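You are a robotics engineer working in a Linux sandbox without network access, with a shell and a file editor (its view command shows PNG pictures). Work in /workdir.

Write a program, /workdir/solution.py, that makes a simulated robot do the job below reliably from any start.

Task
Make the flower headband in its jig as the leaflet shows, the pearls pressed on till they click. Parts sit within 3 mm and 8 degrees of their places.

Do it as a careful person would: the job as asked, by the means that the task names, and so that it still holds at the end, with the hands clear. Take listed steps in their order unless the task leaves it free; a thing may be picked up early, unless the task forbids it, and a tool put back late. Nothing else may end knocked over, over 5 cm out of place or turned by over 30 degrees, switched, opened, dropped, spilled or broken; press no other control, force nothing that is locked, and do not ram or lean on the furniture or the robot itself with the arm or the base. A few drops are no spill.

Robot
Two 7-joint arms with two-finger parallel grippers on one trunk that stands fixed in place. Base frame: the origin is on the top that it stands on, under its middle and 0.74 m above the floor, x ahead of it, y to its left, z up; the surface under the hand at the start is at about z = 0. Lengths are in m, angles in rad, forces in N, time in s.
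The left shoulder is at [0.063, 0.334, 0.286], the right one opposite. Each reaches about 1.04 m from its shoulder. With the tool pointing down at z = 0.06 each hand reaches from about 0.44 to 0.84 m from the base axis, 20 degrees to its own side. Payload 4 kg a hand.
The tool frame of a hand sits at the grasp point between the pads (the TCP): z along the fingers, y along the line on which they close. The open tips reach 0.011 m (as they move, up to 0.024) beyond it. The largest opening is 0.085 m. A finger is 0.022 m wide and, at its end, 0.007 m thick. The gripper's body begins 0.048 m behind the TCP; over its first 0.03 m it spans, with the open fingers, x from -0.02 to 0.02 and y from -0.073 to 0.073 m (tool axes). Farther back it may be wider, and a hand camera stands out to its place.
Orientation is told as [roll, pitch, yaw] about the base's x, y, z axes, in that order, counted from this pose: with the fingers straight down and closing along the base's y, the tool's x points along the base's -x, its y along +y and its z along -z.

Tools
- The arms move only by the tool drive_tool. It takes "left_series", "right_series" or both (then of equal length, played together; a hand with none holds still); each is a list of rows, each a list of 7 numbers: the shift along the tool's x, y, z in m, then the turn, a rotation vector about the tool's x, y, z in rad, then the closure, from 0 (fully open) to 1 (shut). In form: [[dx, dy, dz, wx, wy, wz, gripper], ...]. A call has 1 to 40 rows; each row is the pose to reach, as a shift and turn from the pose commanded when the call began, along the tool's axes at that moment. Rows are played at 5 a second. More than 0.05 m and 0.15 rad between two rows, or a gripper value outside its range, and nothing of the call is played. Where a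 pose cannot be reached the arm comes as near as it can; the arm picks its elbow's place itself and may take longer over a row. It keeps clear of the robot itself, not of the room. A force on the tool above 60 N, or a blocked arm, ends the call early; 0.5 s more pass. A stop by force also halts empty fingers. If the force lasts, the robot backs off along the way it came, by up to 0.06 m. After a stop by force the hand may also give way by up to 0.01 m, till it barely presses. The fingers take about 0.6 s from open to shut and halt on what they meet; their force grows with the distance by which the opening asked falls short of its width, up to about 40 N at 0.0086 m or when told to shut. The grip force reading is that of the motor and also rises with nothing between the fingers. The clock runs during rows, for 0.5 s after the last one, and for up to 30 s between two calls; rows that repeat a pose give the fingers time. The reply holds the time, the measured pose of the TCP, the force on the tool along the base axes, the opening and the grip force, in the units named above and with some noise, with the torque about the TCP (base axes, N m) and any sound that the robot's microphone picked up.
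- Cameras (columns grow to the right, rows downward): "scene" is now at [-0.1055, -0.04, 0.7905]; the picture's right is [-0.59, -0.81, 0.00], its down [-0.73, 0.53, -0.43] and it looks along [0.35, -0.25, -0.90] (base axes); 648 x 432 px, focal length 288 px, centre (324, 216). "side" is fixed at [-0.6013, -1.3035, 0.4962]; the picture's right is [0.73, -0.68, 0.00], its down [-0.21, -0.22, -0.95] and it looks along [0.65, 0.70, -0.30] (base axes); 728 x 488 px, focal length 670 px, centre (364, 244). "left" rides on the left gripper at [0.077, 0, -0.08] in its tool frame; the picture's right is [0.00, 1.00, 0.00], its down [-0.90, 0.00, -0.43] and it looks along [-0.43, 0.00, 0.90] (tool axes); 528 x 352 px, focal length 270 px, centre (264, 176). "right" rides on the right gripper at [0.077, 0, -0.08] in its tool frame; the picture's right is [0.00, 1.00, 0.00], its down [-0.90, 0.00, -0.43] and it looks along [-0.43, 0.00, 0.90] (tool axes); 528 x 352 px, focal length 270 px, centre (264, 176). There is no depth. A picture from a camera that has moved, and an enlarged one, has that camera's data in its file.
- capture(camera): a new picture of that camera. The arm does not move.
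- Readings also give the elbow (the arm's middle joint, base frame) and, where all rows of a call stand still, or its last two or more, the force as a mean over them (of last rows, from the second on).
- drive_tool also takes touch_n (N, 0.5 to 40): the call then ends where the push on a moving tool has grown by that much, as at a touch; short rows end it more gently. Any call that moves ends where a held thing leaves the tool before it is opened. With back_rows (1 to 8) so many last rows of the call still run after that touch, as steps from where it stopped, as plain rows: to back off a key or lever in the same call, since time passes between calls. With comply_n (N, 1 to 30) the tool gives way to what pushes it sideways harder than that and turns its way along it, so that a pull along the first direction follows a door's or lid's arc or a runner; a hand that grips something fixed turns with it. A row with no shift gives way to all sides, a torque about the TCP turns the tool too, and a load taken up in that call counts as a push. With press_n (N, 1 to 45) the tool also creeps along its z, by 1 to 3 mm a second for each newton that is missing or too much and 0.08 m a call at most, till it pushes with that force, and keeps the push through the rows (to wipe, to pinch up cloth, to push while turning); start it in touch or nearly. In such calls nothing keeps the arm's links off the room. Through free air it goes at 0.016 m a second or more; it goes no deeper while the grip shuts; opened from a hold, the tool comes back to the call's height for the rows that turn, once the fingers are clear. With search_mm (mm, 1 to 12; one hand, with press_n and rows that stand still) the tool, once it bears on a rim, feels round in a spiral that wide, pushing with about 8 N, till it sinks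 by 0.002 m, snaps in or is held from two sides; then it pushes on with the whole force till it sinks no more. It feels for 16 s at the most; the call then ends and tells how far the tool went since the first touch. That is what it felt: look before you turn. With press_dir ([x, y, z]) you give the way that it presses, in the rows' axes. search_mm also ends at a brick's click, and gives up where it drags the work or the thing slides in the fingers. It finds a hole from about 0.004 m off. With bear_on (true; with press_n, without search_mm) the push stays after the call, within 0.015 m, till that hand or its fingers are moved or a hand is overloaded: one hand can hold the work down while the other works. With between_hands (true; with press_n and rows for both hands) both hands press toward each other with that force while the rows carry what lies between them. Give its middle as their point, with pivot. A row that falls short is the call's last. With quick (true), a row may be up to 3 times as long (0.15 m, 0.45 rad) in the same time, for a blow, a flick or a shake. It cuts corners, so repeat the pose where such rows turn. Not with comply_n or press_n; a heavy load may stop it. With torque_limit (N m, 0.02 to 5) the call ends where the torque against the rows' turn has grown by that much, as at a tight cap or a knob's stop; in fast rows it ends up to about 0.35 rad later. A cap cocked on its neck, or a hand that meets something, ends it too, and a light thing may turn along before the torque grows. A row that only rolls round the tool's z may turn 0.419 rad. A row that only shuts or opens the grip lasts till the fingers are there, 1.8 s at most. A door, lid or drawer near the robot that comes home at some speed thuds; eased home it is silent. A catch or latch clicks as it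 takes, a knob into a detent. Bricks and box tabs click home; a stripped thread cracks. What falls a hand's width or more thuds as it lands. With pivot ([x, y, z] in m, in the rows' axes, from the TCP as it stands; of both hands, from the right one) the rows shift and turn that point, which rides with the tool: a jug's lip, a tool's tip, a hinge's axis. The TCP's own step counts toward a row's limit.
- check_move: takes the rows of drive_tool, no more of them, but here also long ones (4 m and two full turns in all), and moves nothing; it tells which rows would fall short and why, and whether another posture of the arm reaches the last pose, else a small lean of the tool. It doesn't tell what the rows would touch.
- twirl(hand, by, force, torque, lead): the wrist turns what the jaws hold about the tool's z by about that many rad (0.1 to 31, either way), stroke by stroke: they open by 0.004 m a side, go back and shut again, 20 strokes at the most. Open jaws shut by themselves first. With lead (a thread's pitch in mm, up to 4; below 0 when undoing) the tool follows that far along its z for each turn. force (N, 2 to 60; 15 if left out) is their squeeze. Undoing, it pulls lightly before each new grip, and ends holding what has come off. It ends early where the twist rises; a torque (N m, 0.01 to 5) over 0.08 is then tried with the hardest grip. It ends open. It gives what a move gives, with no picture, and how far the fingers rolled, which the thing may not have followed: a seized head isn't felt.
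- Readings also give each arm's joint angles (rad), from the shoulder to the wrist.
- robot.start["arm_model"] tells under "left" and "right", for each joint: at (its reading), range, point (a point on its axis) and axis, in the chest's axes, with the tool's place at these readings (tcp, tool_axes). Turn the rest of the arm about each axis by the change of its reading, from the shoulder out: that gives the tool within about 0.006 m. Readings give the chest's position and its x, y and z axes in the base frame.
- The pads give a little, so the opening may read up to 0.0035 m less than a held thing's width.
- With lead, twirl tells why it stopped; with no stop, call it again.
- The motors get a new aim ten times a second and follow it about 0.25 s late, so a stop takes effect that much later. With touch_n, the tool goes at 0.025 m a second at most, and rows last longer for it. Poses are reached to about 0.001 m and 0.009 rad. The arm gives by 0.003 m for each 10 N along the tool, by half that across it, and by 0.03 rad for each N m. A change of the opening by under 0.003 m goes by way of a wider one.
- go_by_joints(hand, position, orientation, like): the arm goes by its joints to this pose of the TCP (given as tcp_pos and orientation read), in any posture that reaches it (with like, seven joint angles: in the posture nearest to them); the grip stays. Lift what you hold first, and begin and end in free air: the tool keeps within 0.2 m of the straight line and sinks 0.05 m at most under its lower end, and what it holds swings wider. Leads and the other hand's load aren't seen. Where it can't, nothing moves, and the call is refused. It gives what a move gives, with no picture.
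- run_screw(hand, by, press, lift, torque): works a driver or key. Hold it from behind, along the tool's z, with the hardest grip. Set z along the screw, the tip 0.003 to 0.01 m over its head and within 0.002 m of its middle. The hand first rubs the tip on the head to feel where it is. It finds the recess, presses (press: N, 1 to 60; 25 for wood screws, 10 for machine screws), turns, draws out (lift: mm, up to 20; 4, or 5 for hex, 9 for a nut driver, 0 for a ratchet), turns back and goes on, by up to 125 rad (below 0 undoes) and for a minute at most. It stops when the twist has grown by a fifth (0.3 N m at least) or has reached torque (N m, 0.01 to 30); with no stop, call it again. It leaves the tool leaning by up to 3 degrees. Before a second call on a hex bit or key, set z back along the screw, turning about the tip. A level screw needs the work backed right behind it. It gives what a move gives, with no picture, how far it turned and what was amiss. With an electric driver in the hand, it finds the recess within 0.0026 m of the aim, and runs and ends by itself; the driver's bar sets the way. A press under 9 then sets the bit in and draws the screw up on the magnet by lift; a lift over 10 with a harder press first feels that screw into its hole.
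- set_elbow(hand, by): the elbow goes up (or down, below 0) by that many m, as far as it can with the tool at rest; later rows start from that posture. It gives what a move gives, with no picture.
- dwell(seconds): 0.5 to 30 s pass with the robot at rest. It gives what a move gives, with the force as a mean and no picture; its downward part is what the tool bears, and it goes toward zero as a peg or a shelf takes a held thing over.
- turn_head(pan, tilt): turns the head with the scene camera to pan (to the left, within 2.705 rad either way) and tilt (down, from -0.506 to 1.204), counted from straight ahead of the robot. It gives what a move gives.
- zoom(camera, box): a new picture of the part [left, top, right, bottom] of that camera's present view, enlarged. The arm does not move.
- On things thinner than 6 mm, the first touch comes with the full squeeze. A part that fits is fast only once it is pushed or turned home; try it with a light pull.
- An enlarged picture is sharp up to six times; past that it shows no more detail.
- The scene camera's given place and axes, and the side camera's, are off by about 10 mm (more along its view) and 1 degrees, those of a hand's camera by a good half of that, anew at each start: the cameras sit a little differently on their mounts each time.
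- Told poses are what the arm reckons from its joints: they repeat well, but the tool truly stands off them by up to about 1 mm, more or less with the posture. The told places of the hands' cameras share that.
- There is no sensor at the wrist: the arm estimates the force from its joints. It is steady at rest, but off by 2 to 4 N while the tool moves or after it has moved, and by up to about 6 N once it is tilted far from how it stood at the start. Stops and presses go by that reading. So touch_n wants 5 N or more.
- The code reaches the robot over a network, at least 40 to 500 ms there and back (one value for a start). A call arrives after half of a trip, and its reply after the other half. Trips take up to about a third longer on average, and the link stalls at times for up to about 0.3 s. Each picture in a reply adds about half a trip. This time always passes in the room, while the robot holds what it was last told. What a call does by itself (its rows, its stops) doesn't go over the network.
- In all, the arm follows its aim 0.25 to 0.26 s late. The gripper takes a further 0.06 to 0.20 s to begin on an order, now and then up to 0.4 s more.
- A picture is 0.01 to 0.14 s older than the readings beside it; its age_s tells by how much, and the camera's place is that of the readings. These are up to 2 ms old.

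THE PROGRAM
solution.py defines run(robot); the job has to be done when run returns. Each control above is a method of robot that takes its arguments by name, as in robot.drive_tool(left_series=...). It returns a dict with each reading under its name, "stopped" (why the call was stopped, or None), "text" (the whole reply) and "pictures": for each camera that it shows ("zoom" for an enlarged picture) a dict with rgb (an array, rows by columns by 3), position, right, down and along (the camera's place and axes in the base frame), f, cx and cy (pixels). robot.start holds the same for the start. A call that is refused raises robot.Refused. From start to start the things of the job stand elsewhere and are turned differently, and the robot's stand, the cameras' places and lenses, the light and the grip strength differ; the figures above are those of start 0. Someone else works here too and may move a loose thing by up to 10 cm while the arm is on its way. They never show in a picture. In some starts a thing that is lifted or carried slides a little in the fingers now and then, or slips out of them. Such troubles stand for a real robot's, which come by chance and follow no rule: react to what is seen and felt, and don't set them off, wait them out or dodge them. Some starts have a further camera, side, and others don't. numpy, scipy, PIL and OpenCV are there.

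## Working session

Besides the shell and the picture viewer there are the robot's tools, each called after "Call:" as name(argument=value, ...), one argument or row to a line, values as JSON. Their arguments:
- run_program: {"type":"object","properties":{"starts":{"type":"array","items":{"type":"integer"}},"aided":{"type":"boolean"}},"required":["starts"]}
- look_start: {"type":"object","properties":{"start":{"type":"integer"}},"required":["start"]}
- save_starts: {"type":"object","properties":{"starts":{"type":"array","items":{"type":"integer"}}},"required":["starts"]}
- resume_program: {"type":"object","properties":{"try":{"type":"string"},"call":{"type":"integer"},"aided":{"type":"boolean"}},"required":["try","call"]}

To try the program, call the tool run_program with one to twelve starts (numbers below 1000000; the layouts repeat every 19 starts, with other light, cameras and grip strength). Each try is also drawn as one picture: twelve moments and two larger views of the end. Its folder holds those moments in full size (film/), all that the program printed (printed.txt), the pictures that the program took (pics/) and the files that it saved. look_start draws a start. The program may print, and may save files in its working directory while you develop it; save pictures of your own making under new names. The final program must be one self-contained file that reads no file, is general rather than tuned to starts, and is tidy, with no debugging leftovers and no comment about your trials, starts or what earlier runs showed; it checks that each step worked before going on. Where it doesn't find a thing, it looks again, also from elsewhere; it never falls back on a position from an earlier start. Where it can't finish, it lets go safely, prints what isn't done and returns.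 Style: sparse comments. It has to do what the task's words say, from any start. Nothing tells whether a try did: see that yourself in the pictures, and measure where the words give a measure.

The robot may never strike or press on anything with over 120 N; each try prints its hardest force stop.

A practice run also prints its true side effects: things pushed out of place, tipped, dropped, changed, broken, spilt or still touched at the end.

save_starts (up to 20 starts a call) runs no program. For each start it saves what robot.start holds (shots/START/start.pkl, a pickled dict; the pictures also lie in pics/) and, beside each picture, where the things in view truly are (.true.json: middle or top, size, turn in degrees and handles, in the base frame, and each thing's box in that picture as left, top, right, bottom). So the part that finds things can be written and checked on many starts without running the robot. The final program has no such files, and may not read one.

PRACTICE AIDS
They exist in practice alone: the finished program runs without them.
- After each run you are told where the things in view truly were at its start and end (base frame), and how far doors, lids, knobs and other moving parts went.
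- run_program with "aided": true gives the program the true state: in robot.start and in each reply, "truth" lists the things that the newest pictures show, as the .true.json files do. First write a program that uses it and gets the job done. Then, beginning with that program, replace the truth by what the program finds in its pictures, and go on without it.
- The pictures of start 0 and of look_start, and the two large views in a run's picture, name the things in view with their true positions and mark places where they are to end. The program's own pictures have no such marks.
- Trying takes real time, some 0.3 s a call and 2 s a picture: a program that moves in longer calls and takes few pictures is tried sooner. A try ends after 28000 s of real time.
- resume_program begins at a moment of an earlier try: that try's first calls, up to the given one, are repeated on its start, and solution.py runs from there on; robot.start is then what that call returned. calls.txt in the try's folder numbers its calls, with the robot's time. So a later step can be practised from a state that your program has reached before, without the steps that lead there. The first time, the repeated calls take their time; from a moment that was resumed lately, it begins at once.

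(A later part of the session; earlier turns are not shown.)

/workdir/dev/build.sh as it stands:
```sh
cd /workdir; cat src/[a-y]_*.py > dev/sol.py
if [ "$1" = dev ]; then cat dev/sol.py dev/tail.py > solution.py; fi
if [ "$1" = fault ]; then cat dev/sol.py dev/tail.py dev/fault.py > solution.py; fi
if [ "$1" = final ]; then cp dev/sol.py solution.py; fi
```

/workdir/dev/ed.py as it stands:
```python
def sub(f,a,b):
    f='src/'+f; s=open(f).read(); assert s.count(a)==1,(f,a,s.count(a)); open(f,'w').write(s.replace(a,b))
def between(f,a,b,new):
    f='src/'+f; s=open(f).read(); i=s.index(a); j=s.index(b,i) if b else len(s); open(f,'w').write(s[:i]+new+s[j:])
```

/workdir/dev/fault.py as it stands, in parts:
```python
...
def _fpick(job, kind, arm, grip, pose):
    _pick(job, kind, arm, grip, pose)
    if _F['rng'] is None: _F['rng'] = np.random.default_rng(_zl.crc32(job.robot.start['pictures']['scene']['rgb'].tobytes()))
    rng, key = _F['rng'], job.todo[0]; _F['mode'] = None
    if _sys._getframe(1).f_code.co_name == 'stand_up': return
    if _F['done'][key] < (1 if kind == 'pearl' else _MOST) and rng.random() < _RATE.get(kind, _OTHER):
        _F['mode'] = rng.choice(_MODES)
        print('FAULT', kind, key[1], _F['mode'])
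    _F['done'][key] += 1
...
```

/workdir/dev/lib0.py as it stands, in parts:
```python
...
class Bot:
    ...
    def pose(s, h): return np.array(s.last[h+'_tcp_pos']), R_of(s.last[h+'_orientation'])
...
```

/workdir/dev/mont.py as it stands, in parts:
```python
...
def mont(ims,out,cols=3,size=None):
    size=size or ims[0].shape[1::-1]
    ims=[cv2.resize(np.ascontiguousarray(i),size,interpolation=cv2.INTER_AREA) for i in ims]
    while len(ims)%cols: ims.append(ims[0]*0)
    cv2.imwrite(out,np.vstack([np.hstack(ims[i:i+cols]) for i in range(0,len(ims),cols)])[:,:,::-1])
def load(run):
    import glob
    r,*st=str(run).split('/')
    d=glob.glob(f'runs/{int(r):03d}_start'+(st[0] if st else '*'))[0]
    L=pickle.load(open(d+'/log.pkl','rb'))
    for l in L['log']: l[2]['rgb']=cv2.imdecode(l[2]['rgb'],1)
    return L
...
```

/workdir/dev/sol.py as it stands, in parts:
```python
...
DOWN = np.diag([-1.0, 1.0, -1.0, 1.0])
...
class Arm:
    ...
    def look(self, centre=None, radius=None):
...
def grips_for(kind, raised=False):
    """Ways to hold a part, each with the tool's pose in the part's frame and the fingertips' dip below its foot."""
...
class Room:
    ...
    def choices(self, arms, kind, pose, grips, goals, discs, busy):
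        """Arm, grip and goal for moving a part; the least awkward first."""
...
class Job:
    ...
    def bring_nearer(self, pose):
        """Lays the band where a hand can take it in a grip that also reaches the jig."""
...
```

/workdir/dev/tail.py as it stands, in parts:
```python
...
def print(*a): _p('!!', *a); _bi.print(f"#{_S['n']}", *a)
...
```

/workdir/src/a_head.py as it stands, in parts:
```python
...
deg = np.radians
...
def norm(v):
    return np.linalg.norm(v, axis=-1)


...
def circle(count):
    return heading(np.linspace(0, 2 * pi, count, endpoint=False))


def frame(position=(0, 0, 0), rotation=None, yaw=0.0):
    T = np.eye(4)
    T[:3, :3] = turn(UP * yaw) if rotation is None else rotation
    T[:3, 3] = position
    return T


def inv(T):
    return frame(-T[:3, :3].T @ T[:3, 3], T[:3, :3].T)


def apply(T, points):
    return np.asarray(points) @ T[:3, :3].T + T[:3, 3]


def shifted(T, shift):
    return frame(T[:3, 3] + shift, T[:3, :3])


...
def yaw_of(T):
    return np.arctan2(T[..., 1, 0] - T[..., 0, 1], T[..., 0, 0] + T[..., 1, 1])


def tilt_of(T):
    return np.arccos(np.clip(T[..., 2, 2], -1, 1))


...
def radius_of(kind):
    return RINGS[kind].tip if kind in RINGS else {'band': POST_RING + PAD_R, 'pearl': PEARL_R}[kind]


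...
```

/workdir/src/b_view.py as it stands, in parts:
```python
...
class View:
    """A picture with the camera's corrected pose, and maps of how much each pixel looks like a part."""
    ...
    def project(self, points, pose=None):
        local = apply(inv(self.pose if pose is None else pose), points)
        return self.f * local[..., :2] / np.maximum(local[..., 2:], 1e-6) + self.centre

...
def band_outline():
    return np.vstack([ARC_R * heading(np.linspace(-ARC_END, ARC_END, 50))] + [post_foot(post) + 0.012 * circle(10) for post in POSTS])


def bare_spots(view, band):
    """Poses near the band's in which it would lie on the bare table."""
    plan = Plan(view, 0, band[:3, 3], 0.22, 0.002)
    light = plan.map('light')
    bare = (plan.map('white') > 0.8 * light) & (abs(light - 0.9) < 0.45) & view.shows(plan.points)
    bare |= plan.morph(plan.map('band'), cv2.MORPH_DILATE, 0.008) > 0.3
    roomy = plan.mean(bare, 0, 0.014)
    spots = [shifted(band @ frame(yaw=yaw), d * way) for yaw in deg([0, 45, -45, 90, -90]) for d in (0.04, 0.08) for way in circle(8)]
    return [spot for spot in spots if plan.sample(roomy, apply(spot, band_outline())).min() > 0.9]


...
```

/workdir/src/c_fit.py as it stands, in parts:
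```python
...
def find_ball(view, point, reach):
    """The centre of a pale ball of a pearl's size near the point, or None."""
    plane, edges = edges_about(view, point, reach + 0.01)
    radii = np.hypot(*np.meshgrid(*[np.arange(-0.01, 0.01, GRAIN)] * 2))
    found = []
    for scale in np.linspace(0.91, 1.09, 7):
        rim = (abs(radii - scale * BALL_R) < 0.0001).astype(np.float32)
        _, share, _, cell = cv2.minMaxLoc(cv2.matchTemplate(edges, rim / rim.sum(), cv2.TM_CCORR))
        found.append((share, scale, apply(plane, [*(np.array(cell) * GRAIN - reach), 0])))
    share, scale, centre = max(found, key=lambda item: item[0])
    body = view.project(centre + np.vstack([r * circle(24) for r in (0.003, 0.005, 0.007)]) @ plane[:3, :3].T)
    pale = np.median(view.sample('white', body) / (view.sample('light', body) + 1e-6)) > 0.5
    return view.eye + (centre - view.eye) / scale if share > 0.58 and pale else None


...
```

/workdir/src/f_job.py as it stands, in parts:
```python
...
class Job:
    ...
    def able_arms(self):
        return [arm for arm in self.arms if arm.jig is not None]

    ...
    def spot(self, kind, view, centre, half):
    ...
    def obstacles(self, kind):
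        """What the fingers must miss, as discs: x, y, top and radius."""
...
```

View /workdir/dev/a.png

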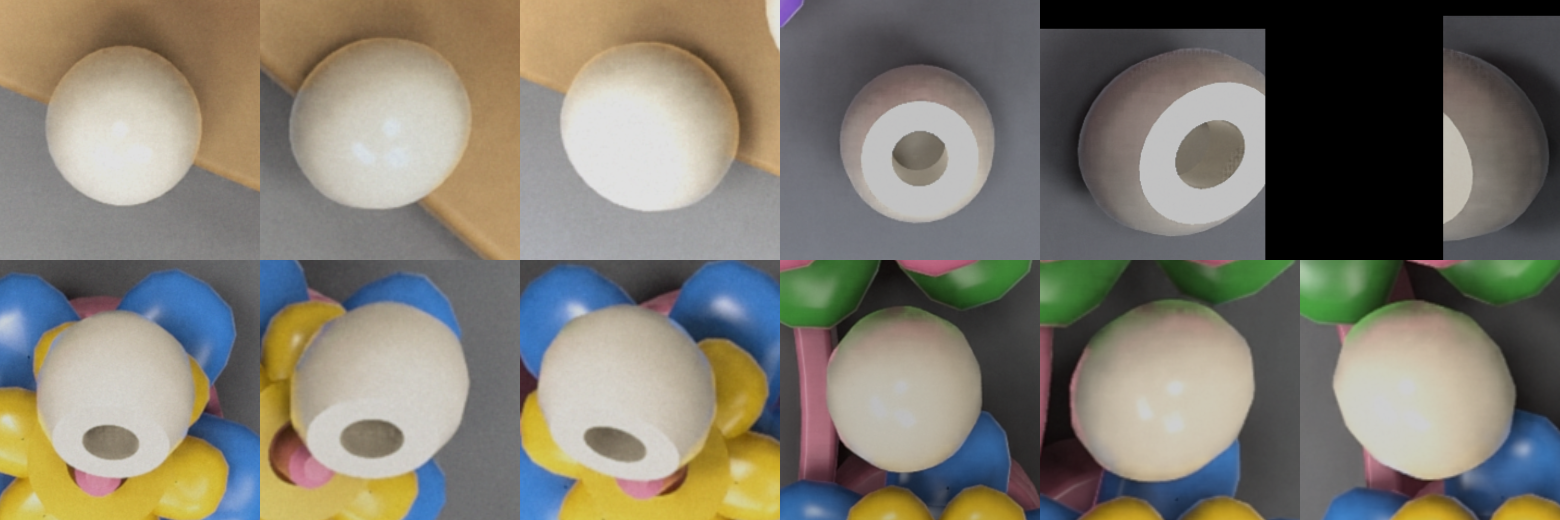

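```bash
cd /workdir && export OMP_NUM_THREADS=1 && PYTHONPATH=dev python3 - <<'E'
from ed import *
sub('c_fit.py',"np.linspace(0.91, 1.09, 7)","np.linspace(0.91, 1.21, 11)")
E
sed -i "s/co_name == 'stand_up'/co_name == 'relay'/" dev/fault.py
sh dev/build.sh fault && cat > dev/x2.py <<'E'
from dbg import *
import time
class R:
    class Refused(Exception): pass
L=load('16/19'); r=R(); r.start=pickle.load(open('shots/19/start.pkl','rb')); job=Job(r)
job.room.jig,job.room.leaflet=L['jig'],L['leaflet']
a=job.arms[1]; a.jig=L['jig']; a.can_follow=lambda p:True; job.busy=a
F=[F for F in L['fits'] if F['who']=='inspect'][-1]; i=F['views'][0][0]-1; pose=F['out'][0]
v=View(L['log'][i][2],L['grey']['right'],L['fix']['right']); v.hand=F['views'][0][2]
a.look=lambda:v
S=bare_spots(v,pose); print(len(S))
im=np.clip(v.rgb*160,0,255).astype(np.uint8); im=cv2.resize(im,None,fx=2,fy=2)
def relay(kind,pose,arm,grip,place):
    g=L['jig']@place; print(pose[:3,3],g[:3,3],np.degrees(yaw_of(inv(pose)@g)),np.degrees(tilt_of(grip.hold@DOWN)))
    for x,y in v.project(apply(g,band_outline()))*2: cv2.circle(im,(int(x),int(y)),3,(0,0,255),-1)
job.relay=relay; t0=time.time(); job.bring_nearer(pose); print(time.time()-t0)
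mont([im],'dev/a.png',1)
E
python3 dev/x2.py
```

```text
37
[ 0.2  -0.25 -0.  ] [ 0.2  -0.25 -0.  ] 7.535958061893321e-16 18.000000000000007
0.2692558765411377
```

View /workdir/dev/a.png

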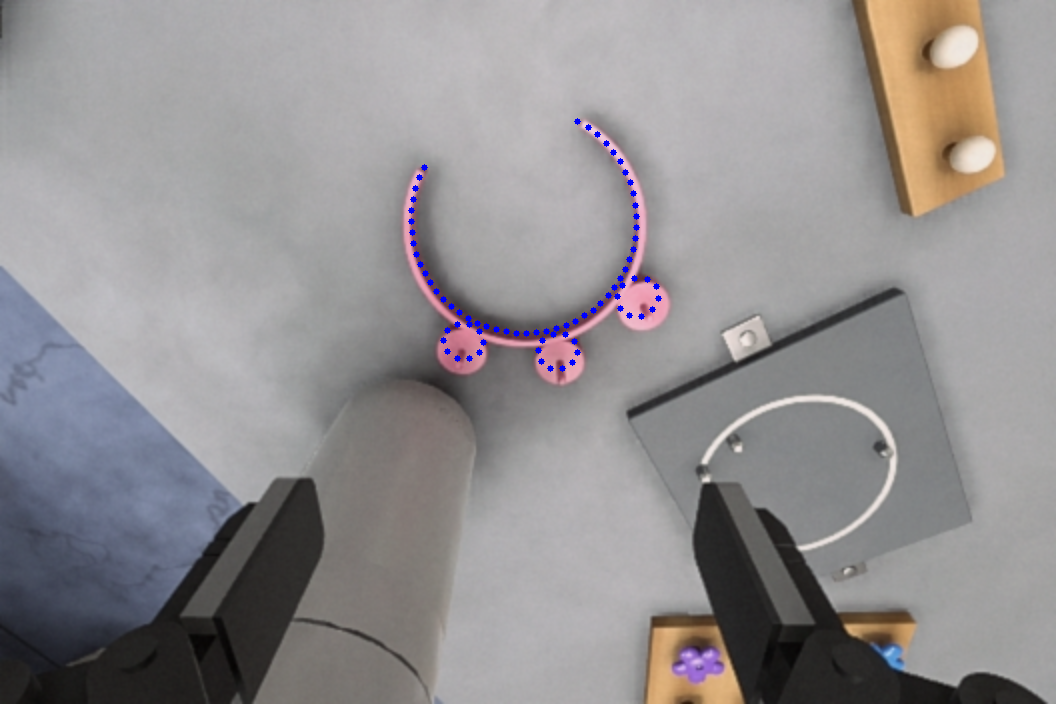

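```bash
cd /workdir && export OMP_NUM_THREADS=1 && PYTHONPATH=dev python3 - <<'E'
from ed import *
between('f_job.py',"        discs, grips = self.obstacles('band')","        self.relay('band'",'''        discs, grips = self.obstacles('band'), grips_for('band')
        keep_off = self.room.columns + [(*self.room.jig[:2, 3], 0.125, 0)]
        spots = [spot for spot in bare_spots(self.busy.look(), pose)
                 if all(norm(spot[:2, 3] - (x, y)) > radius + radius_of('band') for x, y, radius, _ in keep_off)
                 and len(self.room.choices(self.able_arms(), 'band', spot, grips, [self.room.jig], discs, None)) > 5]
''')
E
sh dev/build.sh fault && python3 dev/x2.py
```

```text
37
[ 0.2  -0.25 -0.  ] [ 0.28 -0.25 -0.  ] 7.535958061893321e-16 18.000000000000007
2.029298782348633
```

View /workdir/dev/a.png

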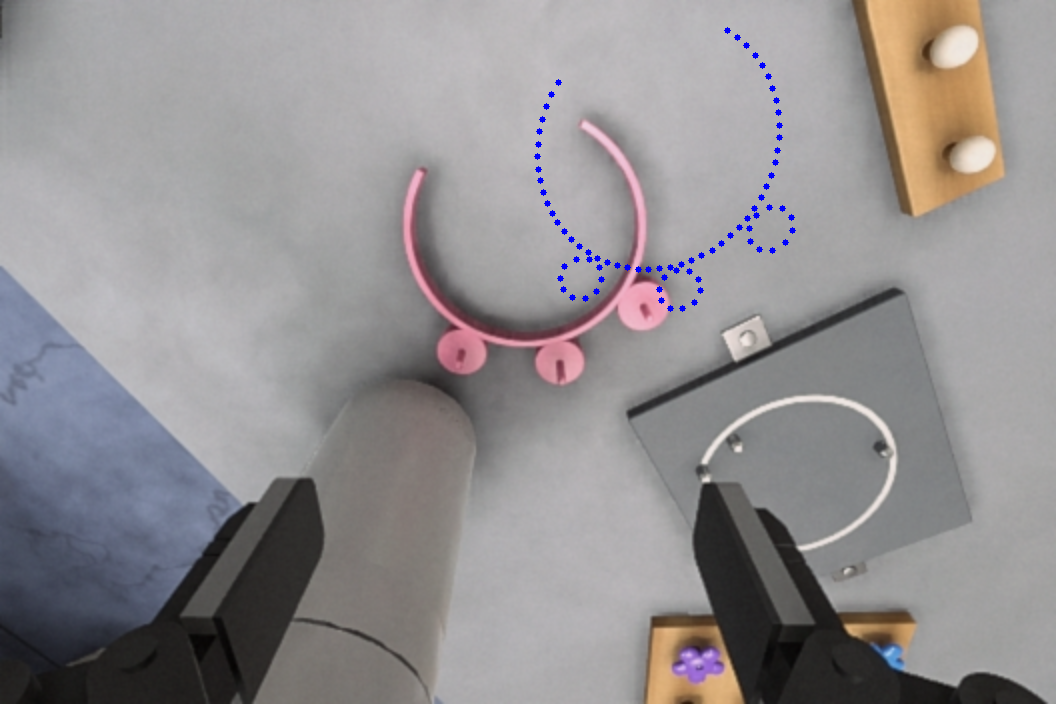

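```bash
cd /workdir && export OMP_NUM_THREADS=1 && PYTHONPATH=dev python3 - <<'E'
from ed import *
sub('b_view.py',"""    spots = [shifted(band @ frame(yaw=yaw), d * way) for yaw in deg([0, 45, -45, 90, -90]) for d in (0.04, 0.08) for way in circle(8)]
""","""    spots = [frame(band[:3, 3] * (1, 1, 0) + d * way, yaw=yaw_of(band) + yaw)
             for yaw in deg([0, 45, -45, 90, -90]) for d in (0.04, 0.08) for way in circle(8)]
""")
E
sh dev/build.sh fault && python3 dev/x2.py
```

```text
37
[ 0.2  -0.25 -0.  ] [ 0.28 -0.25  0.  ] 9.368488084261838e-15 18.000000000000007
2.0620710849761963
```

Call:
run_program(
  starts=[19,21,24,27,28,30,31,32,33,34,35,36],
  aided=true,
)

```text
start 19: the program ran to its end; ended at 1130 s after 919 calls; force stops 0; side effects: none; picture: runs/017_start19/film.png
truly, at the start (base frame, m): headband middle [0.228, -0.189, 0.019], turned 165.0 degrees; leaf ring middle [0.179, -0.692, 0.023], turned -118.0 degrees; large petal ring middle [0.087, -0.72, 0.023], turned -118.0 degrees; small petal ring middle [0.211, -0.632, 0.023], turned -118.0 degrees; medium petal ring middle [0.15, -0.6, 0.023], turned -118.0 degrees; small petal ring middle [0.148, -0.752, 0.023], turned -118.0 degrees; medium petal ring middle [0.27, -0.663, 0.023], turned -118.0 degrees; small petal ring middle [0.118, -0.66, 0.023], turned -118.0 degrees; snap pearl middle [0.404, -0.217, 0.027], turned 88.0 degrees; snap pearl middle [0.403, -0.267, 0.027], turned 88.0 degrees; snap pearl middle [0.401, -0.317, 0.027], turned 88.0 degrees; petal board middle [0.177, -0.691, 0.013], turned -118.0 degrees; screw finial middle [0.382, 0.015, 0.03], turned 90.0 degrees; round bead middle [0.382, 0.065, 0.028], turned -90.0 degrees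; barrel bead middle [0.334, 0.015, 0.028], turned -90.0 degrees; round bead middle [0.382, 0.115, 0.028], turned -90.0 degrees
truly, at the end (base frame, m): headband middle [0.292, -0.474, 0.031], turned -90.0 degrees; leaf ring middle [0.347, -0.474, 0.029], turned -90.0 degrees; large petal ring middle [0.348, -0.474, 0.035], turned -31.0 degrees; small petal ring middle [0.348, -0.474, 0.041], turned -90.0 degrees; medium petal ring middle [0.326, -0.421, 0.029], turned -92.0 degrees; small petal ring middle [0.326, -0.42, 0.035], turned -31.0 degrees; medium petal ring middle [0.326, -0.528, 0.029], turned -90.0 degrees; small petal ring middle [0.326, -0.528, 0.035], turned -151.0 degrees; snap pearl middle [0.326, -0.421, 0.045], turned 55.0 degrees; snap pearl middle [0.326, -0.528, 0.045], turned -6.0 degrees; snap pearl middle [0.347, -0.474, 0.051], turned -150.0 degrees
#152 FAULT yellow right late
#155 yellow (right): it slipped out of the fingers; looking again
#170 found yellow at [  2.04 -28.76   3.  ] tilt 0 (true 180, off [0.58 0.65 0.  ])
#180 FAULT yellow right late
#183 yellow (right): it slipped out of the fingers; looking again
#198 found yellow at [ 24.76 -14.42   3.  ] tilt 0 (true 0, off [0.26 0.04 0.  ])
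#258 FAULT pink middle early
#261 pink (middle): it slipped out of the fingers; looking again
#276 found pink at [-171.39 -233.04   10.55] tilt 21 (true 20, off [-0.4  -0.02  0.55])
#336 FAULT pearl right late
#339 pearl (right): it slipped out of the fingers; looking again
#367 found pearl at [-28.79  25.15   7.77] tilt 97 (true 96, off [-0.38  0.49 -0.23])
#374 pearl (right): the fingers met something; looking again
#401 found pearl at [-28.81  25.15   7.83] tilt 97 (true 96, off [-0.4   0.49 -0.17])
#408 pearl (right): the fingers met something; looking again
#435 found pearl at [-28.76  25.18   8.08] tilt 97 (true 96, off [-0.35  0.52  0.08])
#441 dragged pearl at [-28.76  25.18   8.08] tilt 97 (true 80, off [-4.35  6.52  0.08]) way [ 0.71 -0.71  0.  ]
#468 found pearl at [-26.23  17.09   8.19] tilt 93 (true 96, off [0.2  0.43 0.19])
#474 dragged pearl at [-26.23  17.09   8.19] tilt 93 (true 58, off [-8.8   5.43 -0.81]) way [ 0.86 -0.5   0.  ]
#501 found pearl at [-30.19  -0.34   7.72] tilt 132 (true 133, off [ 0.28 -0.01  0.72])
#531 found pearl at [-8.65  0.43  7.51] tilt 133 (true 133, off [-0.18 -0.19  0.51])
#572 found pearl at [-6.04  0.8   8.72] tilt 99 (true 100, off [0.43 0.19 0.72])
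#618 found pearl at [-13.05  -4.21   7.  ] tilt 0 (true 0, off [0.42 1.17 0.  ])
#679 FAULT pearl middle late
#682 pearl (middle): it slipped out of the fingers; looking again
#727 found pearl at [31.48 23.66  7.2 ] tilt 180 (true 180, off [-0.11  1.13  0.2 ])
#733 dragged pearl at [31.48 23.66  7.2 ] tilt 180 (true 180, off [14.89 10.13  0.2 ]) way [-0.87 -0.5  -0.  ]
#787 found pearl at [15.59 13.97  6.79] tilt 180 (true 180, off [ 0.03  0.41 -0.21])
#832 found pearl at [-7.32 -3.71  8.17] tilt 99 (true 96, off [1.15 0.68 0.17])
#878 found pearl at [-10.12  -0.91   7.  ] tilt 0 (true 0, off [0.34 0.47 0.  ])
#919 SCORE ban 0.8/-0/-0/0; blu 0.0/-0/-0/0; pur 0.3/-0/-2/0; gre 0.6/-0/-0/0; yel 0.0/-0/-1/0; yel 1.0/-0/-1/0; pin 0.7/-0/-1/0; whi 0.7/-0/-0/0; pea 0.0/-0/0/0; pea 0.3/-0/0/0; pea 0.6/-0/0/0
#919 END todo=0 real=1765s cpu=113s

start 21: the program ran to its end; ended at 2386 s after 1881 calls; force stops 0; side effects: none; picture: runs/017_start21/film.png
truly, at the start (base frame, m): headband middle [0.204, -0.163, 0.019], turned -158.0 degrees; leaf ring middle [0.193, -0.685, 0.023], turned -120.0 degrees; large petal ring middle [0.099, -0.71, 0.023], turned -120.0 degrees; small petal ring middle [0.227, -0.626, 0.023], turned -120.0 degrees; medium petal ring middle [0.167, -0.592, 0.023], turned -120.0 degrees; small petal ring middle [0.159, -0.744, 0.023], turned -120.0 degrees; medium petal ring middle [0.285, -0.66, 0.023], turned -120.0 degrees; small petal ring middle [0.133, -0.651, 0.023], turned -120.0 degrees; snap pearl middle [0.497, -0.204, 0.027], turned 62.0 degrees; snap pearl middle [0.473, -0.248, 0.027], turned 62.0 degrees; snap pearl middle [0.45, -0.292, 0.027], turned 62.0 degrees; petal board middle [0.19, -0.684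, 0.013], turned -120.0 degrees; screw finial middle [0.382, 0.015, 0.03], turned 90.0 degrees; round bead middle [0.382, 0.065, 0.028], turned -90.0 degrees; barrel bead middle [0.334, 0.015, 0.028], turned -90.0 degrees; round bead middle [0.382, 0.115, 0.028], turned -90.0 degrees
truly, at the end (base frame, m): headband middle [0.292, -0.475, 0.031], turned -89.0 degrees; leaf ring middle [0.348, -0.474, 0.029], turned -89.0 degrees; large petal ring middle [0.348, -0.474, 0.035], turned -89.0 degrees; small petal ring middle [0.347, -0.474, 0.041], turned -45.0 degrees; medium petal ring middle [0.325, -0.421, 0.029], turned -91.0 degrees; small petal ring middle [0.325, -0.421, 0.035], turned -91.0 degrees; medium petal ring middle [0.327, -0.528, 0.029], turned -90.0 degrees; small petal ring middle [0.326, -0.528, 0.035], turned -89.0 degrees; snap pearl middle [0.262, -0.475, 0.02], turned 89.0 degrees; snap pearl middle [0.325, -0.421, 0.045], turned 32.0 degrees; snap pearl middle [0.327, -0.528, 0.045], turned -44.0 degrees
t 180 (true 180, off [-0.19  0.1  -0.61])
#938 dragged pearl at [34.8  31.34  6.39] tilt 180 (true 180, off [ 7.81  8.1  -0.61]) way [-0.71 -0.71  0.  ]
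#965 found pearl at [25.89 23.8   6.46] tilt 180 (true 180, off [-0.08  0.54 -0.54])
#995 found pearl at [-8.03  0.53  6.37] tilt 180
#1025 found pearl at [-10.86   0.94   7.57] tilt 99 (true 96, off [ 0.21  0.61 -0.43])
#1056 found pearl at [-10.87  -2.14   7.  ] tilt 0 (true 0, off [0.2  0.53 0.  ])
#1092 FAULT pearl left early
#1095 pearl (left): it slipped out of the fingers; looking again
#1110 found pearl at [199.63 242.44   7.92] tilt 100 (true 100, off [ 0.21  0.52 -0.08])
#1117 pearl (left): the fingers met something; looking again
#1131 found pearl at [198.76 242.69   7.93] tilt 100 (true 100, off [-0.65 -0.23 -0.07])
#1138 pearl (left): the fingers met something; looking again
#1318 found pearl at [198.72 242.71   7.68] tilt 100 (true 100, off [-0.7   0.79 -0.32])
#1348 found pearl at [-8.65  2.08  7.43] tilt 100 (true 100, off [-0.58  0.76 -0.57])
#1378 found pearl at [-8.29 -0.48  7.6 ] tilt 97 (true 96, off [-0.22  0.2  -0.4 ])
#1414 found pearl at [-8.48 -6.3   6.87] tilt 133 (true 133, off [-0.4   0.38 -0.13])
#1453 found pearl at [-5.35 -0.36  6.98] tilt 135 (true 133, off [ 0.72  0.32 -0.02])
#1489 found pearl at [-6.37  1.16  7.13] tilt 132 (true 133, off [-0.3   0.84  0.13])
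#1528 found pearl at [-7.87  1.22  7.16] tilt 134 (true 133, off [0.19 0.89 0.16])
#1560 found pearl at [-8.64 -1.1   6.94] tilt 136 (true 133, off [-0.57  0.57 -0.06])
#1605 found pearl at [-6.49 -0.96  7.02] tilt 133 (true 133, off [0.58 0.71 0.02])
#1642 found pearl at [-7.19  0.93  6.97] tilt 133 (true 133, off [-0.12  0.6  -0.03])
#1678 found pearl at [-7.15 -2.03  7.54] tilt 96 (true 96, off [-0.07  0.65 -0.46])
#1717 found pearl at [-8.85  0.68  7.63] tilt 97 (true 96, off [ 0.21  0.35 -0.37])
#1747 found pearl at [-7.43 -1.23  7.61] tilt 94 (true 96, off [-0.36  0.44 -0.39])
#1783 found pearl at [-7.15 -0.89  7.42] tilt 95 (true 96, off [-0.08  0.78 -0.58])
#1819 found pearl at [-6.77 -0.01  7.5 ] tilt 96 (true 96, off [ 0.3   0.67 -0.5 ])
#1855 found pearl at [-7.68  3.23  7.61] tilt 94 (true 96, off [ 0.38  0.91 -0.39])
#1878 Stopped: the pearl part would not go on. Not done: pearl (middle)
#1881 SCORE ban 1.1/0/1/0; blu 1.5/0/-0/0; pur 0.5/0/-1/0; gre 0.9/0/1/0; yel 0.5/0/1/0; yel 0.5/0/-1/0; pin 0.9/0/1/0; whi 0.2/0/-0/0; pea 1.5/0/0/0; pea 0.5/0/0/0; pea 57.5/-6/0/0
#1881 END todo=1 real=3315s cpu=252s

start 24: the program ran to its end; ended at 1750 s after 1402 calls; force stops 0; side effects: none; picture: runs/017_start24/film.png
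truly, at the start (base frame, m): headband middle [0.235, 0.299, 0.019], turned -4.0 degrees; leaf ring middle [0.159, -0.142, 0.023], turned -87.0 degrees; large petal ring middle [0.093, -0.213, 0.023], turned -87.0 degrees; small petal ring middle [0.156, -0.074, 0.023], turned -87.0 degrees; medium petal ring middle [0.087, -0.077, 0.023], turned -87.0 degrees; small petal ring middle [0.162, -0.21, 0.023], turned -87.0 degrees; medium petal ring middle [0.223, -0.071, 0.023], turned -87.0 degrees; small petal ring middle [0.09, -0.145, 0.023], turned -87.0 degrees; snap pearl middle [0.36, 0.332, 0.027], turned 90.0 degrees; snap pearl middle [0.36, 0.282, 0.027], turned 90.0 degrees; snap pearl middle [0.36, 0.232, 0.027], turned 90.0 degrees; leaflet middle [0.54, 0.073, 0.133], turned -87.0 degrees; leaflet middle [0.563, 0.83, 0.133], turned -90.0 degrees; pearl board middle [0.36, 0.282, 0.012], turned -90.0 degrees; bead board middle [0.26, 0.615, 0.013], turned -90.0 degrees; petal board middle [0.156, -0.142, 0.013], turned -87.0 degrees
truly, at the end (base frame, m): headband middle [0.242, 0.075, 0.031], turned -91.0 degrees; leaf ring middle [0.296, 0.074, 0.029], turned -45.0 degrees; large petal ring middle [0.297, 0.074, 0.035], turned -89.0 degrees; small petal ring middle [0.297, 0.074, 0.041], turned -44.0 degrees; medium petal ring middle [0.276, 0.128, 0.029], turned -21.0 degrees; small petal ring middle [0.274, 0.021, 0.035], turned -151.0 degrees; medium petal ring middle [0.274, 0.021, 0.029], turned -91.0 degrees; small petal ring middle [0.276, 0.128, 0.035], turned -30.0 degrees; snap pearl middle [0.297, 0.074, 0.051], turned 37.0 degrees; snap pearl middle [0.276, 0.128, 0.045], turned -161.0 degrees; snap pearl middle [0.275, 0.021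, 0.045], turned -17.0 degrees; round bead middle [0.188, 0.565, 0.028], turned -90.0 degrees
 tilt 0 (true 0, off [-0.27  0.2   0.  ])
#602 dragged yellow at [  59.84 -121.01   -9.  ] tilt 0 (true 0, off [-16.27  11.2    0.  ]) way [ 0.87 -0.5   0.  ]
#616 found yellow at [  75.89 -131.39   -9.  ] tilt 0 (true 0, off [-0.26  0.74  0.  ])
#651 FAULT yellow left late
#654 yellow (left): it slipped out of the fingers; looking again
#670 found yellow at [17.97 38.48  3.  ] tilt 0 (true 0, off [-1.43  0.87  0.  ])
#676 dragged yellow at [17.97 38.48  3.  ] tilt 0 (true 0, off [ 6.57 16.87  0.  ]) way [-0.5  -0.87 -0.  ]
#697 straightened band jig
#711 found yellow at [ 9.65 22.56  3.  ] tilt 0 (true 0, off [-0.82  0.98  0.  ])
#721 FAULT yellow left late
#724 yellow (left): it slipped out of the fingers; looking again
#740 found yellow at [81.07 85.16  3.  ] tilt 0 (true 180, off [-1.13  0.27  0.  ])
#826 FAULT pearl right late
#829 pearl (right): it slipped out of the fingers; looking again
#852 straightened blue right
#873 straightened purple left
#896 found pearl at [  6.42 -81.83   8.37] tilt 137 (true 133, off [-0.51  0.62  1.37])
#926 found pearl at [-9.    0.27  7.79] tilt 134 (true 133, off [-0.57  0.78  0.79])
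#962 found pearl at [8.6  2.25 6.97] tilt 133 (true 133, off [-0.96  0.68 -0.03])
#993 found pearl at [9.39 4.26 6.6 ] tilt 132 (true 133, off [-1.16  0.69 -0.4 ])
#1025 found pearl at [ 7.11 -5.14  6.18] tilt 180 (true 180, off [-1.49  0.3  -0.82])
#1056 found pearl at [-9.15  0.79  7.41] tilt 96 (true 96, off [-0.72  0.3  -0.59])
#1087 found pearl at [-11.55   0.9    7.  ] tilt 0 (true 0, off [-1.12  0.42  0.  ])
#1123 FAULT pearl left late
#1126 pearl (left): it slipped out of the fingers; looking again
#1151 straightened yellow right
#1175 straightened yellow left
#1195 straightened band jig
#1209 found pearl at [166.25  78.02  -5.67] tilt 136 (true 133, off [-0.97  0.76 -0.67])
#1241 found pearl at [4.1  0.03 7.03] tilt 136 (true 133, off [-0.47  0.48  0.03])
#1272 found pearl at [-5.   -5.99  7.43] tilt 102 (true 100, off [-0.6   0.5  -0.57])
#1303 found pearl at [-12.99   3.87   7.  ] tilt 0 (true 0, off [-0.54  0.39  0.  ])
#1342 FAULT pearl middle early
#1345 pearl (middle): it slipped out of the fingers; looking again
#1360 found pearl at [122.63 227.01   7.  ] tilt 0 (true 0, off [-1.95 -0.06  0.  ])
#1402 SCORE ban 1.9/-0/-1/0; blu 1.8/-0/-1/0; pur 2.6/-0/-3/0; gre 2.2/-0/0/0; yel 1.8/-0/-1/0; yel 2.6/-0/0/180; pin 2.6/-0/1/0; whi 2.6/-0/1/0; pea 2.2/-0/0/0; pea 2.6/-0/0/0; pea 2.6/-0/0/0
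#1402 END todo=0 real=2558s cpu=238s

start 27: the program ran to its end; ended at 2207 s after 1635 calls; force stops 0; side effects: none; picture: runs/017_start27/film.png
truly, at the start (base frame, m): headband middle [0.19, -0.104, 0.019], turned 43.0 degrees; leaf ring middle [0.238, -0.635, 0.023], turned -115.0 degrees; large petal ring middle [0.147, -0.668, 0.023], turned -115.0 degrees; small petal ring middle [0.267, -0.574, 0.023], turned -115.0 degrees; medium petal ring middle [0.204, -0.545, 0.023], turned -115.0 degrees; small petal ring middle [0.21, -0.697, 0.023], turned -115.0 degrees; medium petal ring middle [0.328, -0.602, 0.023], turned -115.0 degrees; small petal ring middle [0.176, -0.606, 0.023], turned -115.0 degrees; snap pearl middle [0.432, -0.095, 0.027], turned 96.0 degrees; snap pearl middle [0.437, -0.144, 0.027], turned 96.0 degrees; snap pearl middle [0.442, -0.194, 0.027], turned 96.0 degrees; pearl board middle [0.437, -0.144, 0.012], turned -84.0 degrees; screw finial middle [0.382, 0.115, 0.03], turned 90.0 degrees; barrel bead middle [0.334, 0.115, 0.028], turned -90.0 degrees; spacer bead middle [0.286, 0.115, 0.024], turned -90.0 degrees; round bead middle [0.382, 0.165, 0.028], turned -90.0 degrees
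truly, at the end (base frame, m): headband middle [0.293, -0.375, 0.031], turned -90.0 degrees; leaf ring middle [0.348, -0.375, 0.029], turned -137.0 degrees; large petal ring middle [0.347, -0.375, 0.035], turned -30.0 degrees; small petal ring middle [0.433, -0.372, 0.015], turned 91.0 degrees; medium petal ring middle [0.326, -0.322, 0.029], turned 123.0 degrees; small petal ring middle [0.326, -0.321, 0.035], turned -153.0 degrees; medium petal ring middle [0.326, -0.429, 0.029], turned -91.0 degrees; small petal ring middle [0.326, -0.429, 0.035], turned 89.0 degrees; snap pearl middle [0.432, -0.095, 0.027], turned 96.0 degrees; snap pearl middle [0.437, -0.144, 0.027], turned 96.0 degrees; snap pearl middle [0.442, -0.194, 0.027], turned 96.0 degrees
und yellow at [ 17.49 -14.5    3.  ] tilt 0 (true 0, off [0.88 0.42 0.  ])
#742 FAULT yellow right late
#745 yellow (right): it slipped out of the fingers; looking again
#760 found yellow at [ -7.9 -31.1   3. ] tilt 0 (true 180, off [ 1.46 -0.13  0.  ])
#803 FAULT yellow left late
#806 yellow (left): it slipped out of the fingers; looking again
#831 straightened band jig
#854 found yellow at [ 11.02 116.97  -4.35] tilt 22 (true 157, off [ 1.69 -0.09 -0.35])
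#864 FAULT yellow left way
#867 yellow (left): it slipped out of the fingers; looking again
#883 found yellow at [ 48.46 135.82  -9.  ] tilt 0 (true 0, off [1.17 0.68 0.  ])
#918 FAULT pink middle late
#921 pink (middle): it slipped out of the fingers; looking again
#946 straightened band jig
#970 found pink at [65.18 19.16 31.87] tilt 24 (true 24, off [ 1.65 -0.02 -0.13])
#979 pink (middle): the fingers did not get it; looking again
#995 found pink at [27.47 13.9   3.  ] tilt 0 (true 0, off [ 1.93 -0.2   0.  ])
#1001 dragged pink at [27.47 13.9   3.  ] tilt 0 (true 0, off [19.93  3.8   0.  ]) way [-0.97 -0.26 -0.  ]
#1025 straightened band jig
#1040 found pink at [8.38 8.68 3.  ] tilt 0 (true 0, off [ 1.82 -0.38  0.  ])
#1050 pink (middle): it slipped out of the fingers; looking again
#1067 found pink at [3.53 5.64 3.  ] tilt 0 (true 0, off [ 0.97 -0.41  0.  ])
#1076 pink (middle): it slipped out of the fingers; looking again
#1093 found pink at [2.38 2.21 3.  ] tilt 0 (true 0, off [0.82 0.16 0.  ])
#1099 dragged pink at [2.38 2.21 3.  ] tilt 0 (true 0, off [17.82  0.16  0.  ]) way [-1. -0. -0.]
#1115 found pink at [-15.03   1.68   3.  ] tilt 0 (true 0, off [ 1.4  -0.33  0.  ])
#1125 FAULT pink middle way
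#1128 pink (middle): it slipped out of the fingers; looking again
#1145 found pink at [ 54.57 -14.    23.28] tilt 0 (true 0, off [ 1.97 -0.16  0.28])
#1182 white (middle): it slipped out of the fingers; looking again
#1207 straightened band jig
#1245 found white at [  91.4  -222.81   50.37] tilt 86 (true 180, off [  36.36 -169.04   27.37])
#1255 dragged white at [  91.4  -222.81   50.37] tilt 86 (true 180, off [  36.36 -169.04   27.37]) way [-0.87  0.5  -0.  ]
#1631 Stopped: no white part was found. Not done: white (middle), pearl (right), pearl (left), pearl (middle)
#1635 SCORE ban 0.4/0/0/0; blu 0.8/0/-1/0; pur 1.0/0/-3/0; gre 0.5/0/-2/0; yel 0.8/0/-1/180; yel 1.1/0/-3/0; pin 1.4/0/0/0; whi 58.3/-6/-1/180; pea 261.4/-18/0/0; pea 171.9/-18/0/0; pea 203.9/-24/0/0
#1635 END todo=4 real=3044s cpu=348s

start 28: the program ran to its end; ended at 1264 s after 935 calls; force stops 0; side effects: none; picture: runs/017_start28/film.png
truly, at the start (base frame, m): headband middle [0.133, 0.145, 0.019], turned -18.0 degrees; leaf ring middle [0.299, -0.363, 0.023], turned -95.0 degrees; large petal ring middle [0.224, -0.424, 0.023], turned -95.0 degrees; small petal ring middle [0.305, -0.295, 0.023], turned -95.0 degrees; medium petal ring middle [0.236, -0.289, 0.023], turned -95.0 degrees; small petal ring middle [0.293, -0.431, 0.023], turned -95.0 degrees; medium petal ring middle [0.372, -0.301, 0.023], turned -95.0 degrees; small petal ring middle [0.23, -0.357, 0.023], turned -95.0 degrees; snap pearl middle [0.372, 0.198, 0.027], turned 91.0 degrees; snap pearl middle [0.373, 0.148, 0.027], turned 91.0 degrees; snap pearl middle [0.373, 0.098, 0.027], turned 91.0 degrees; leaflet middle [0.572, -0.146, 0.133], turned -101.0 degrees; petal board middle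 [0.296, -0.363, 0.013], turned -95.0 degrees; pearl board middle [0.373, 0.148, 0.012], turned -89.0 degrees
truly, at the end (base frame, m): headband middle [0.292, -0.075, 0.031], turned -90.0 degrees; leaf ring middle [0.347, -0.075, 0.029], turned -90.0 degrees; large petal ring middle [0.347, -0.075, 0.035], turned -90.0 degrees; small petal ring middle [0.091, -0.018, 0.015], turned 169.0 degrees; medium petal ring middle [0.326, -0.021, 0.029], turned -91.0 degrees; small petal ring middle [0.326, -0.021, 0.035], turned -30.0 degrees; medium petal ring middle [0.325, -0.128, 0.029], turned -90.0 degrees; small petal ring middle [0.325, -0.129, 0.035], turned -90.0 degrees; snap pearl middle [0.372, 0.198, 0.027], turned 91.0 degrees; snap pearl middle [0.373, 0.148, 0.027], turned 91.0 degrees; snap pearl middle [0.373, 0.098, 0.027], turned 91.0 degrees
#225 FAULT pink middle early
#228 pink (middle): it slipped out of the fingers; looking again
#243 found pink at [ -41.18 -323.11    6.73] tilt 11 (true 11, off [-0.97 -0.63 -0.27])
#281 FAULT white middle late
#284 white (middle): it slipped out of the fingers; looking again
#601 found white at [-179.81   56.76    2.55] tilt 89 (true 90, off [-1.34 -1.03 -0.45])
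#601 dragged white at [-179.81   56.76    2.55] tilt 89 (true 90, off [-1.34 -1.03 -0.45]) way [0. 0. 0.]
#932 Stopped: no white part was found. Not done: white (middle), pearl (right), pearl (left), pearl (middle)
#935 SCORE ban 0.6/-0/-0/0; blu 0.8/-0/-0/0; pur 1.4/-0/-1/0; gre 0.5/-0/-0/0; yel 0.2/-0/-0/0; yel 1.4/-0/-0/0; pin 0.5/-0/-0/0; whi 57.9/-6/-0/0; pea 231.8/-18/0/0; pea 129.2/-18/0/0; pea 175.3/-24/0/0
#935 END todo=4 real=2004s cpu=299s

start 30: the program ran to its end; ended at 949 s after 739 calls; force stops 0; side effects: none; picture: runs/017_start30/film.png
truly, at the start (base frame, m): headband middle [0.249, 0.43, 0.019], turned -56.0 degrees; leaf ring middle [0.196, -0.134, 0.023], turned -72.0 degrees; large petal ring middle [0.152, -0.22, 0.023], turned -72.0 degrees; small petal ring middle [0.175, -0.069, 0.023], turned -72.0 degrees; medium petal ring middle [0.11, -0.091, 0.023], turned -72.0 degrees; small petal ring middle [0.218, -0.198, 0.023], turned -72.0 degrees; medium petal ring middle [0.239, -0.048, 0.023], turned -72.0 degrees; small petal ring middle [0.131, -0.155, 0.023], turned -72.0 degrees; snap pearl middle [0.395, 0.447, 0.027], turned 98.0 degrees; snap pearl middle [0.402, 0.397, 0.027], turned 98.0 degrees; snap pearl middle [0.409, 0.348, 0.027], turned 98.0 degrees; screw finial middle [0.382, 0.615, 0.03], turned 90.0 degrees; barrel bead middle [0.334, 0.615, 0.028], turned -90.0 degrees; round bead middle [0.382, 0.665, 0.028], turned -90.0 degrees; leaflet middle [0.556, 0.076, 0.133], turned -87.0 degrees; spacer bead middle [0.334, 0.665, 0.024], turned -90.0 degrees
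truly, at the end (base frame, m): headband middle [0.292, 0.125, 0.031], turned -91.0 degrees; leaf ring middle [0.347, 0.125, 0.029], turned 0.0 degrees; large petal ring middle [0.347, 0.124, 0.035], turned -30.0 degrees; small petal ring middle [0.347, 0.125, 0.041], turned -45.0 degrees; medium petal ring middle [0.326, 0.178, 0.029], turned -19.0 degrees; small petal ring middle [0.326, 0.178, 0.035], turned 29.0 degrees; medium petal ring middle [0.325, 0.071, 0.029], turned -17.0 degrees; small petal ring middle [0.325, 0.071, 0.035], turned -89.0 degrees; snap pearl middle [0.326, 0.178, 0.045], turned -51.0 degrees; snap pearl middle [0.325, 0.071, 0.045], turned 36.0 degrees; snap pearl middle [0.347, 0.124, 0.051], turned 22.0 degrees
#141 FAULT green middle late
#144 green (middle): it slipped out of the fingers; looking again
#166 found green at [32.93 -1.81  9.6 ] tilt 15 (true 15, off [-0.01  1.05 -0.4 ])
#172 dragged green at [32.93 -1.81  9.6 ] tilt 15 (true 13, off [1.99 1.05 0.6 ]) way [-1. -0.  0.]
#193 found green at [31.46 -1.89  8.85] tilt 13 (true 13, off [ 0.52  0.97 -0.15])
#203 green (middle): the fingers did not get it; looking again
#225 straightened band jig
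#245 straightened purple left
#265 found green at [27.17 -2.14  8.36] tilt 12 (true 12, off [ 0.23  0.73 -0.64])
#272 dragged green at [27.17 -2.14  8.36] tilt 12 (true 12, off [0.23 0.73 0.36]) way [-1. -0.  0.]
#293 found green at [27.13 -2.17  8.29] tilt 12 (true 12, off [ 0.19  0.69 -0.71])
#329 FAULT yellow right late
#332 yellow (right): it slipped out of the fingers; looking again
#347 found yellow at [  71.19 -120.46   -9.  ] tilt 0 (true 0, off [0.21 0.39 0.  ])
#357 FAULT yellow right late
#360 yellow (right): it slipped out of the fingers; looking again
#375 found yellow at [ 15.56 -19.24   3.  ] tilt 0 (true 180, off [0.62 0.63 0.  ])
#410 FAULT yellow left early
#413 yellow (left): it slipped out of the fingers; looking again
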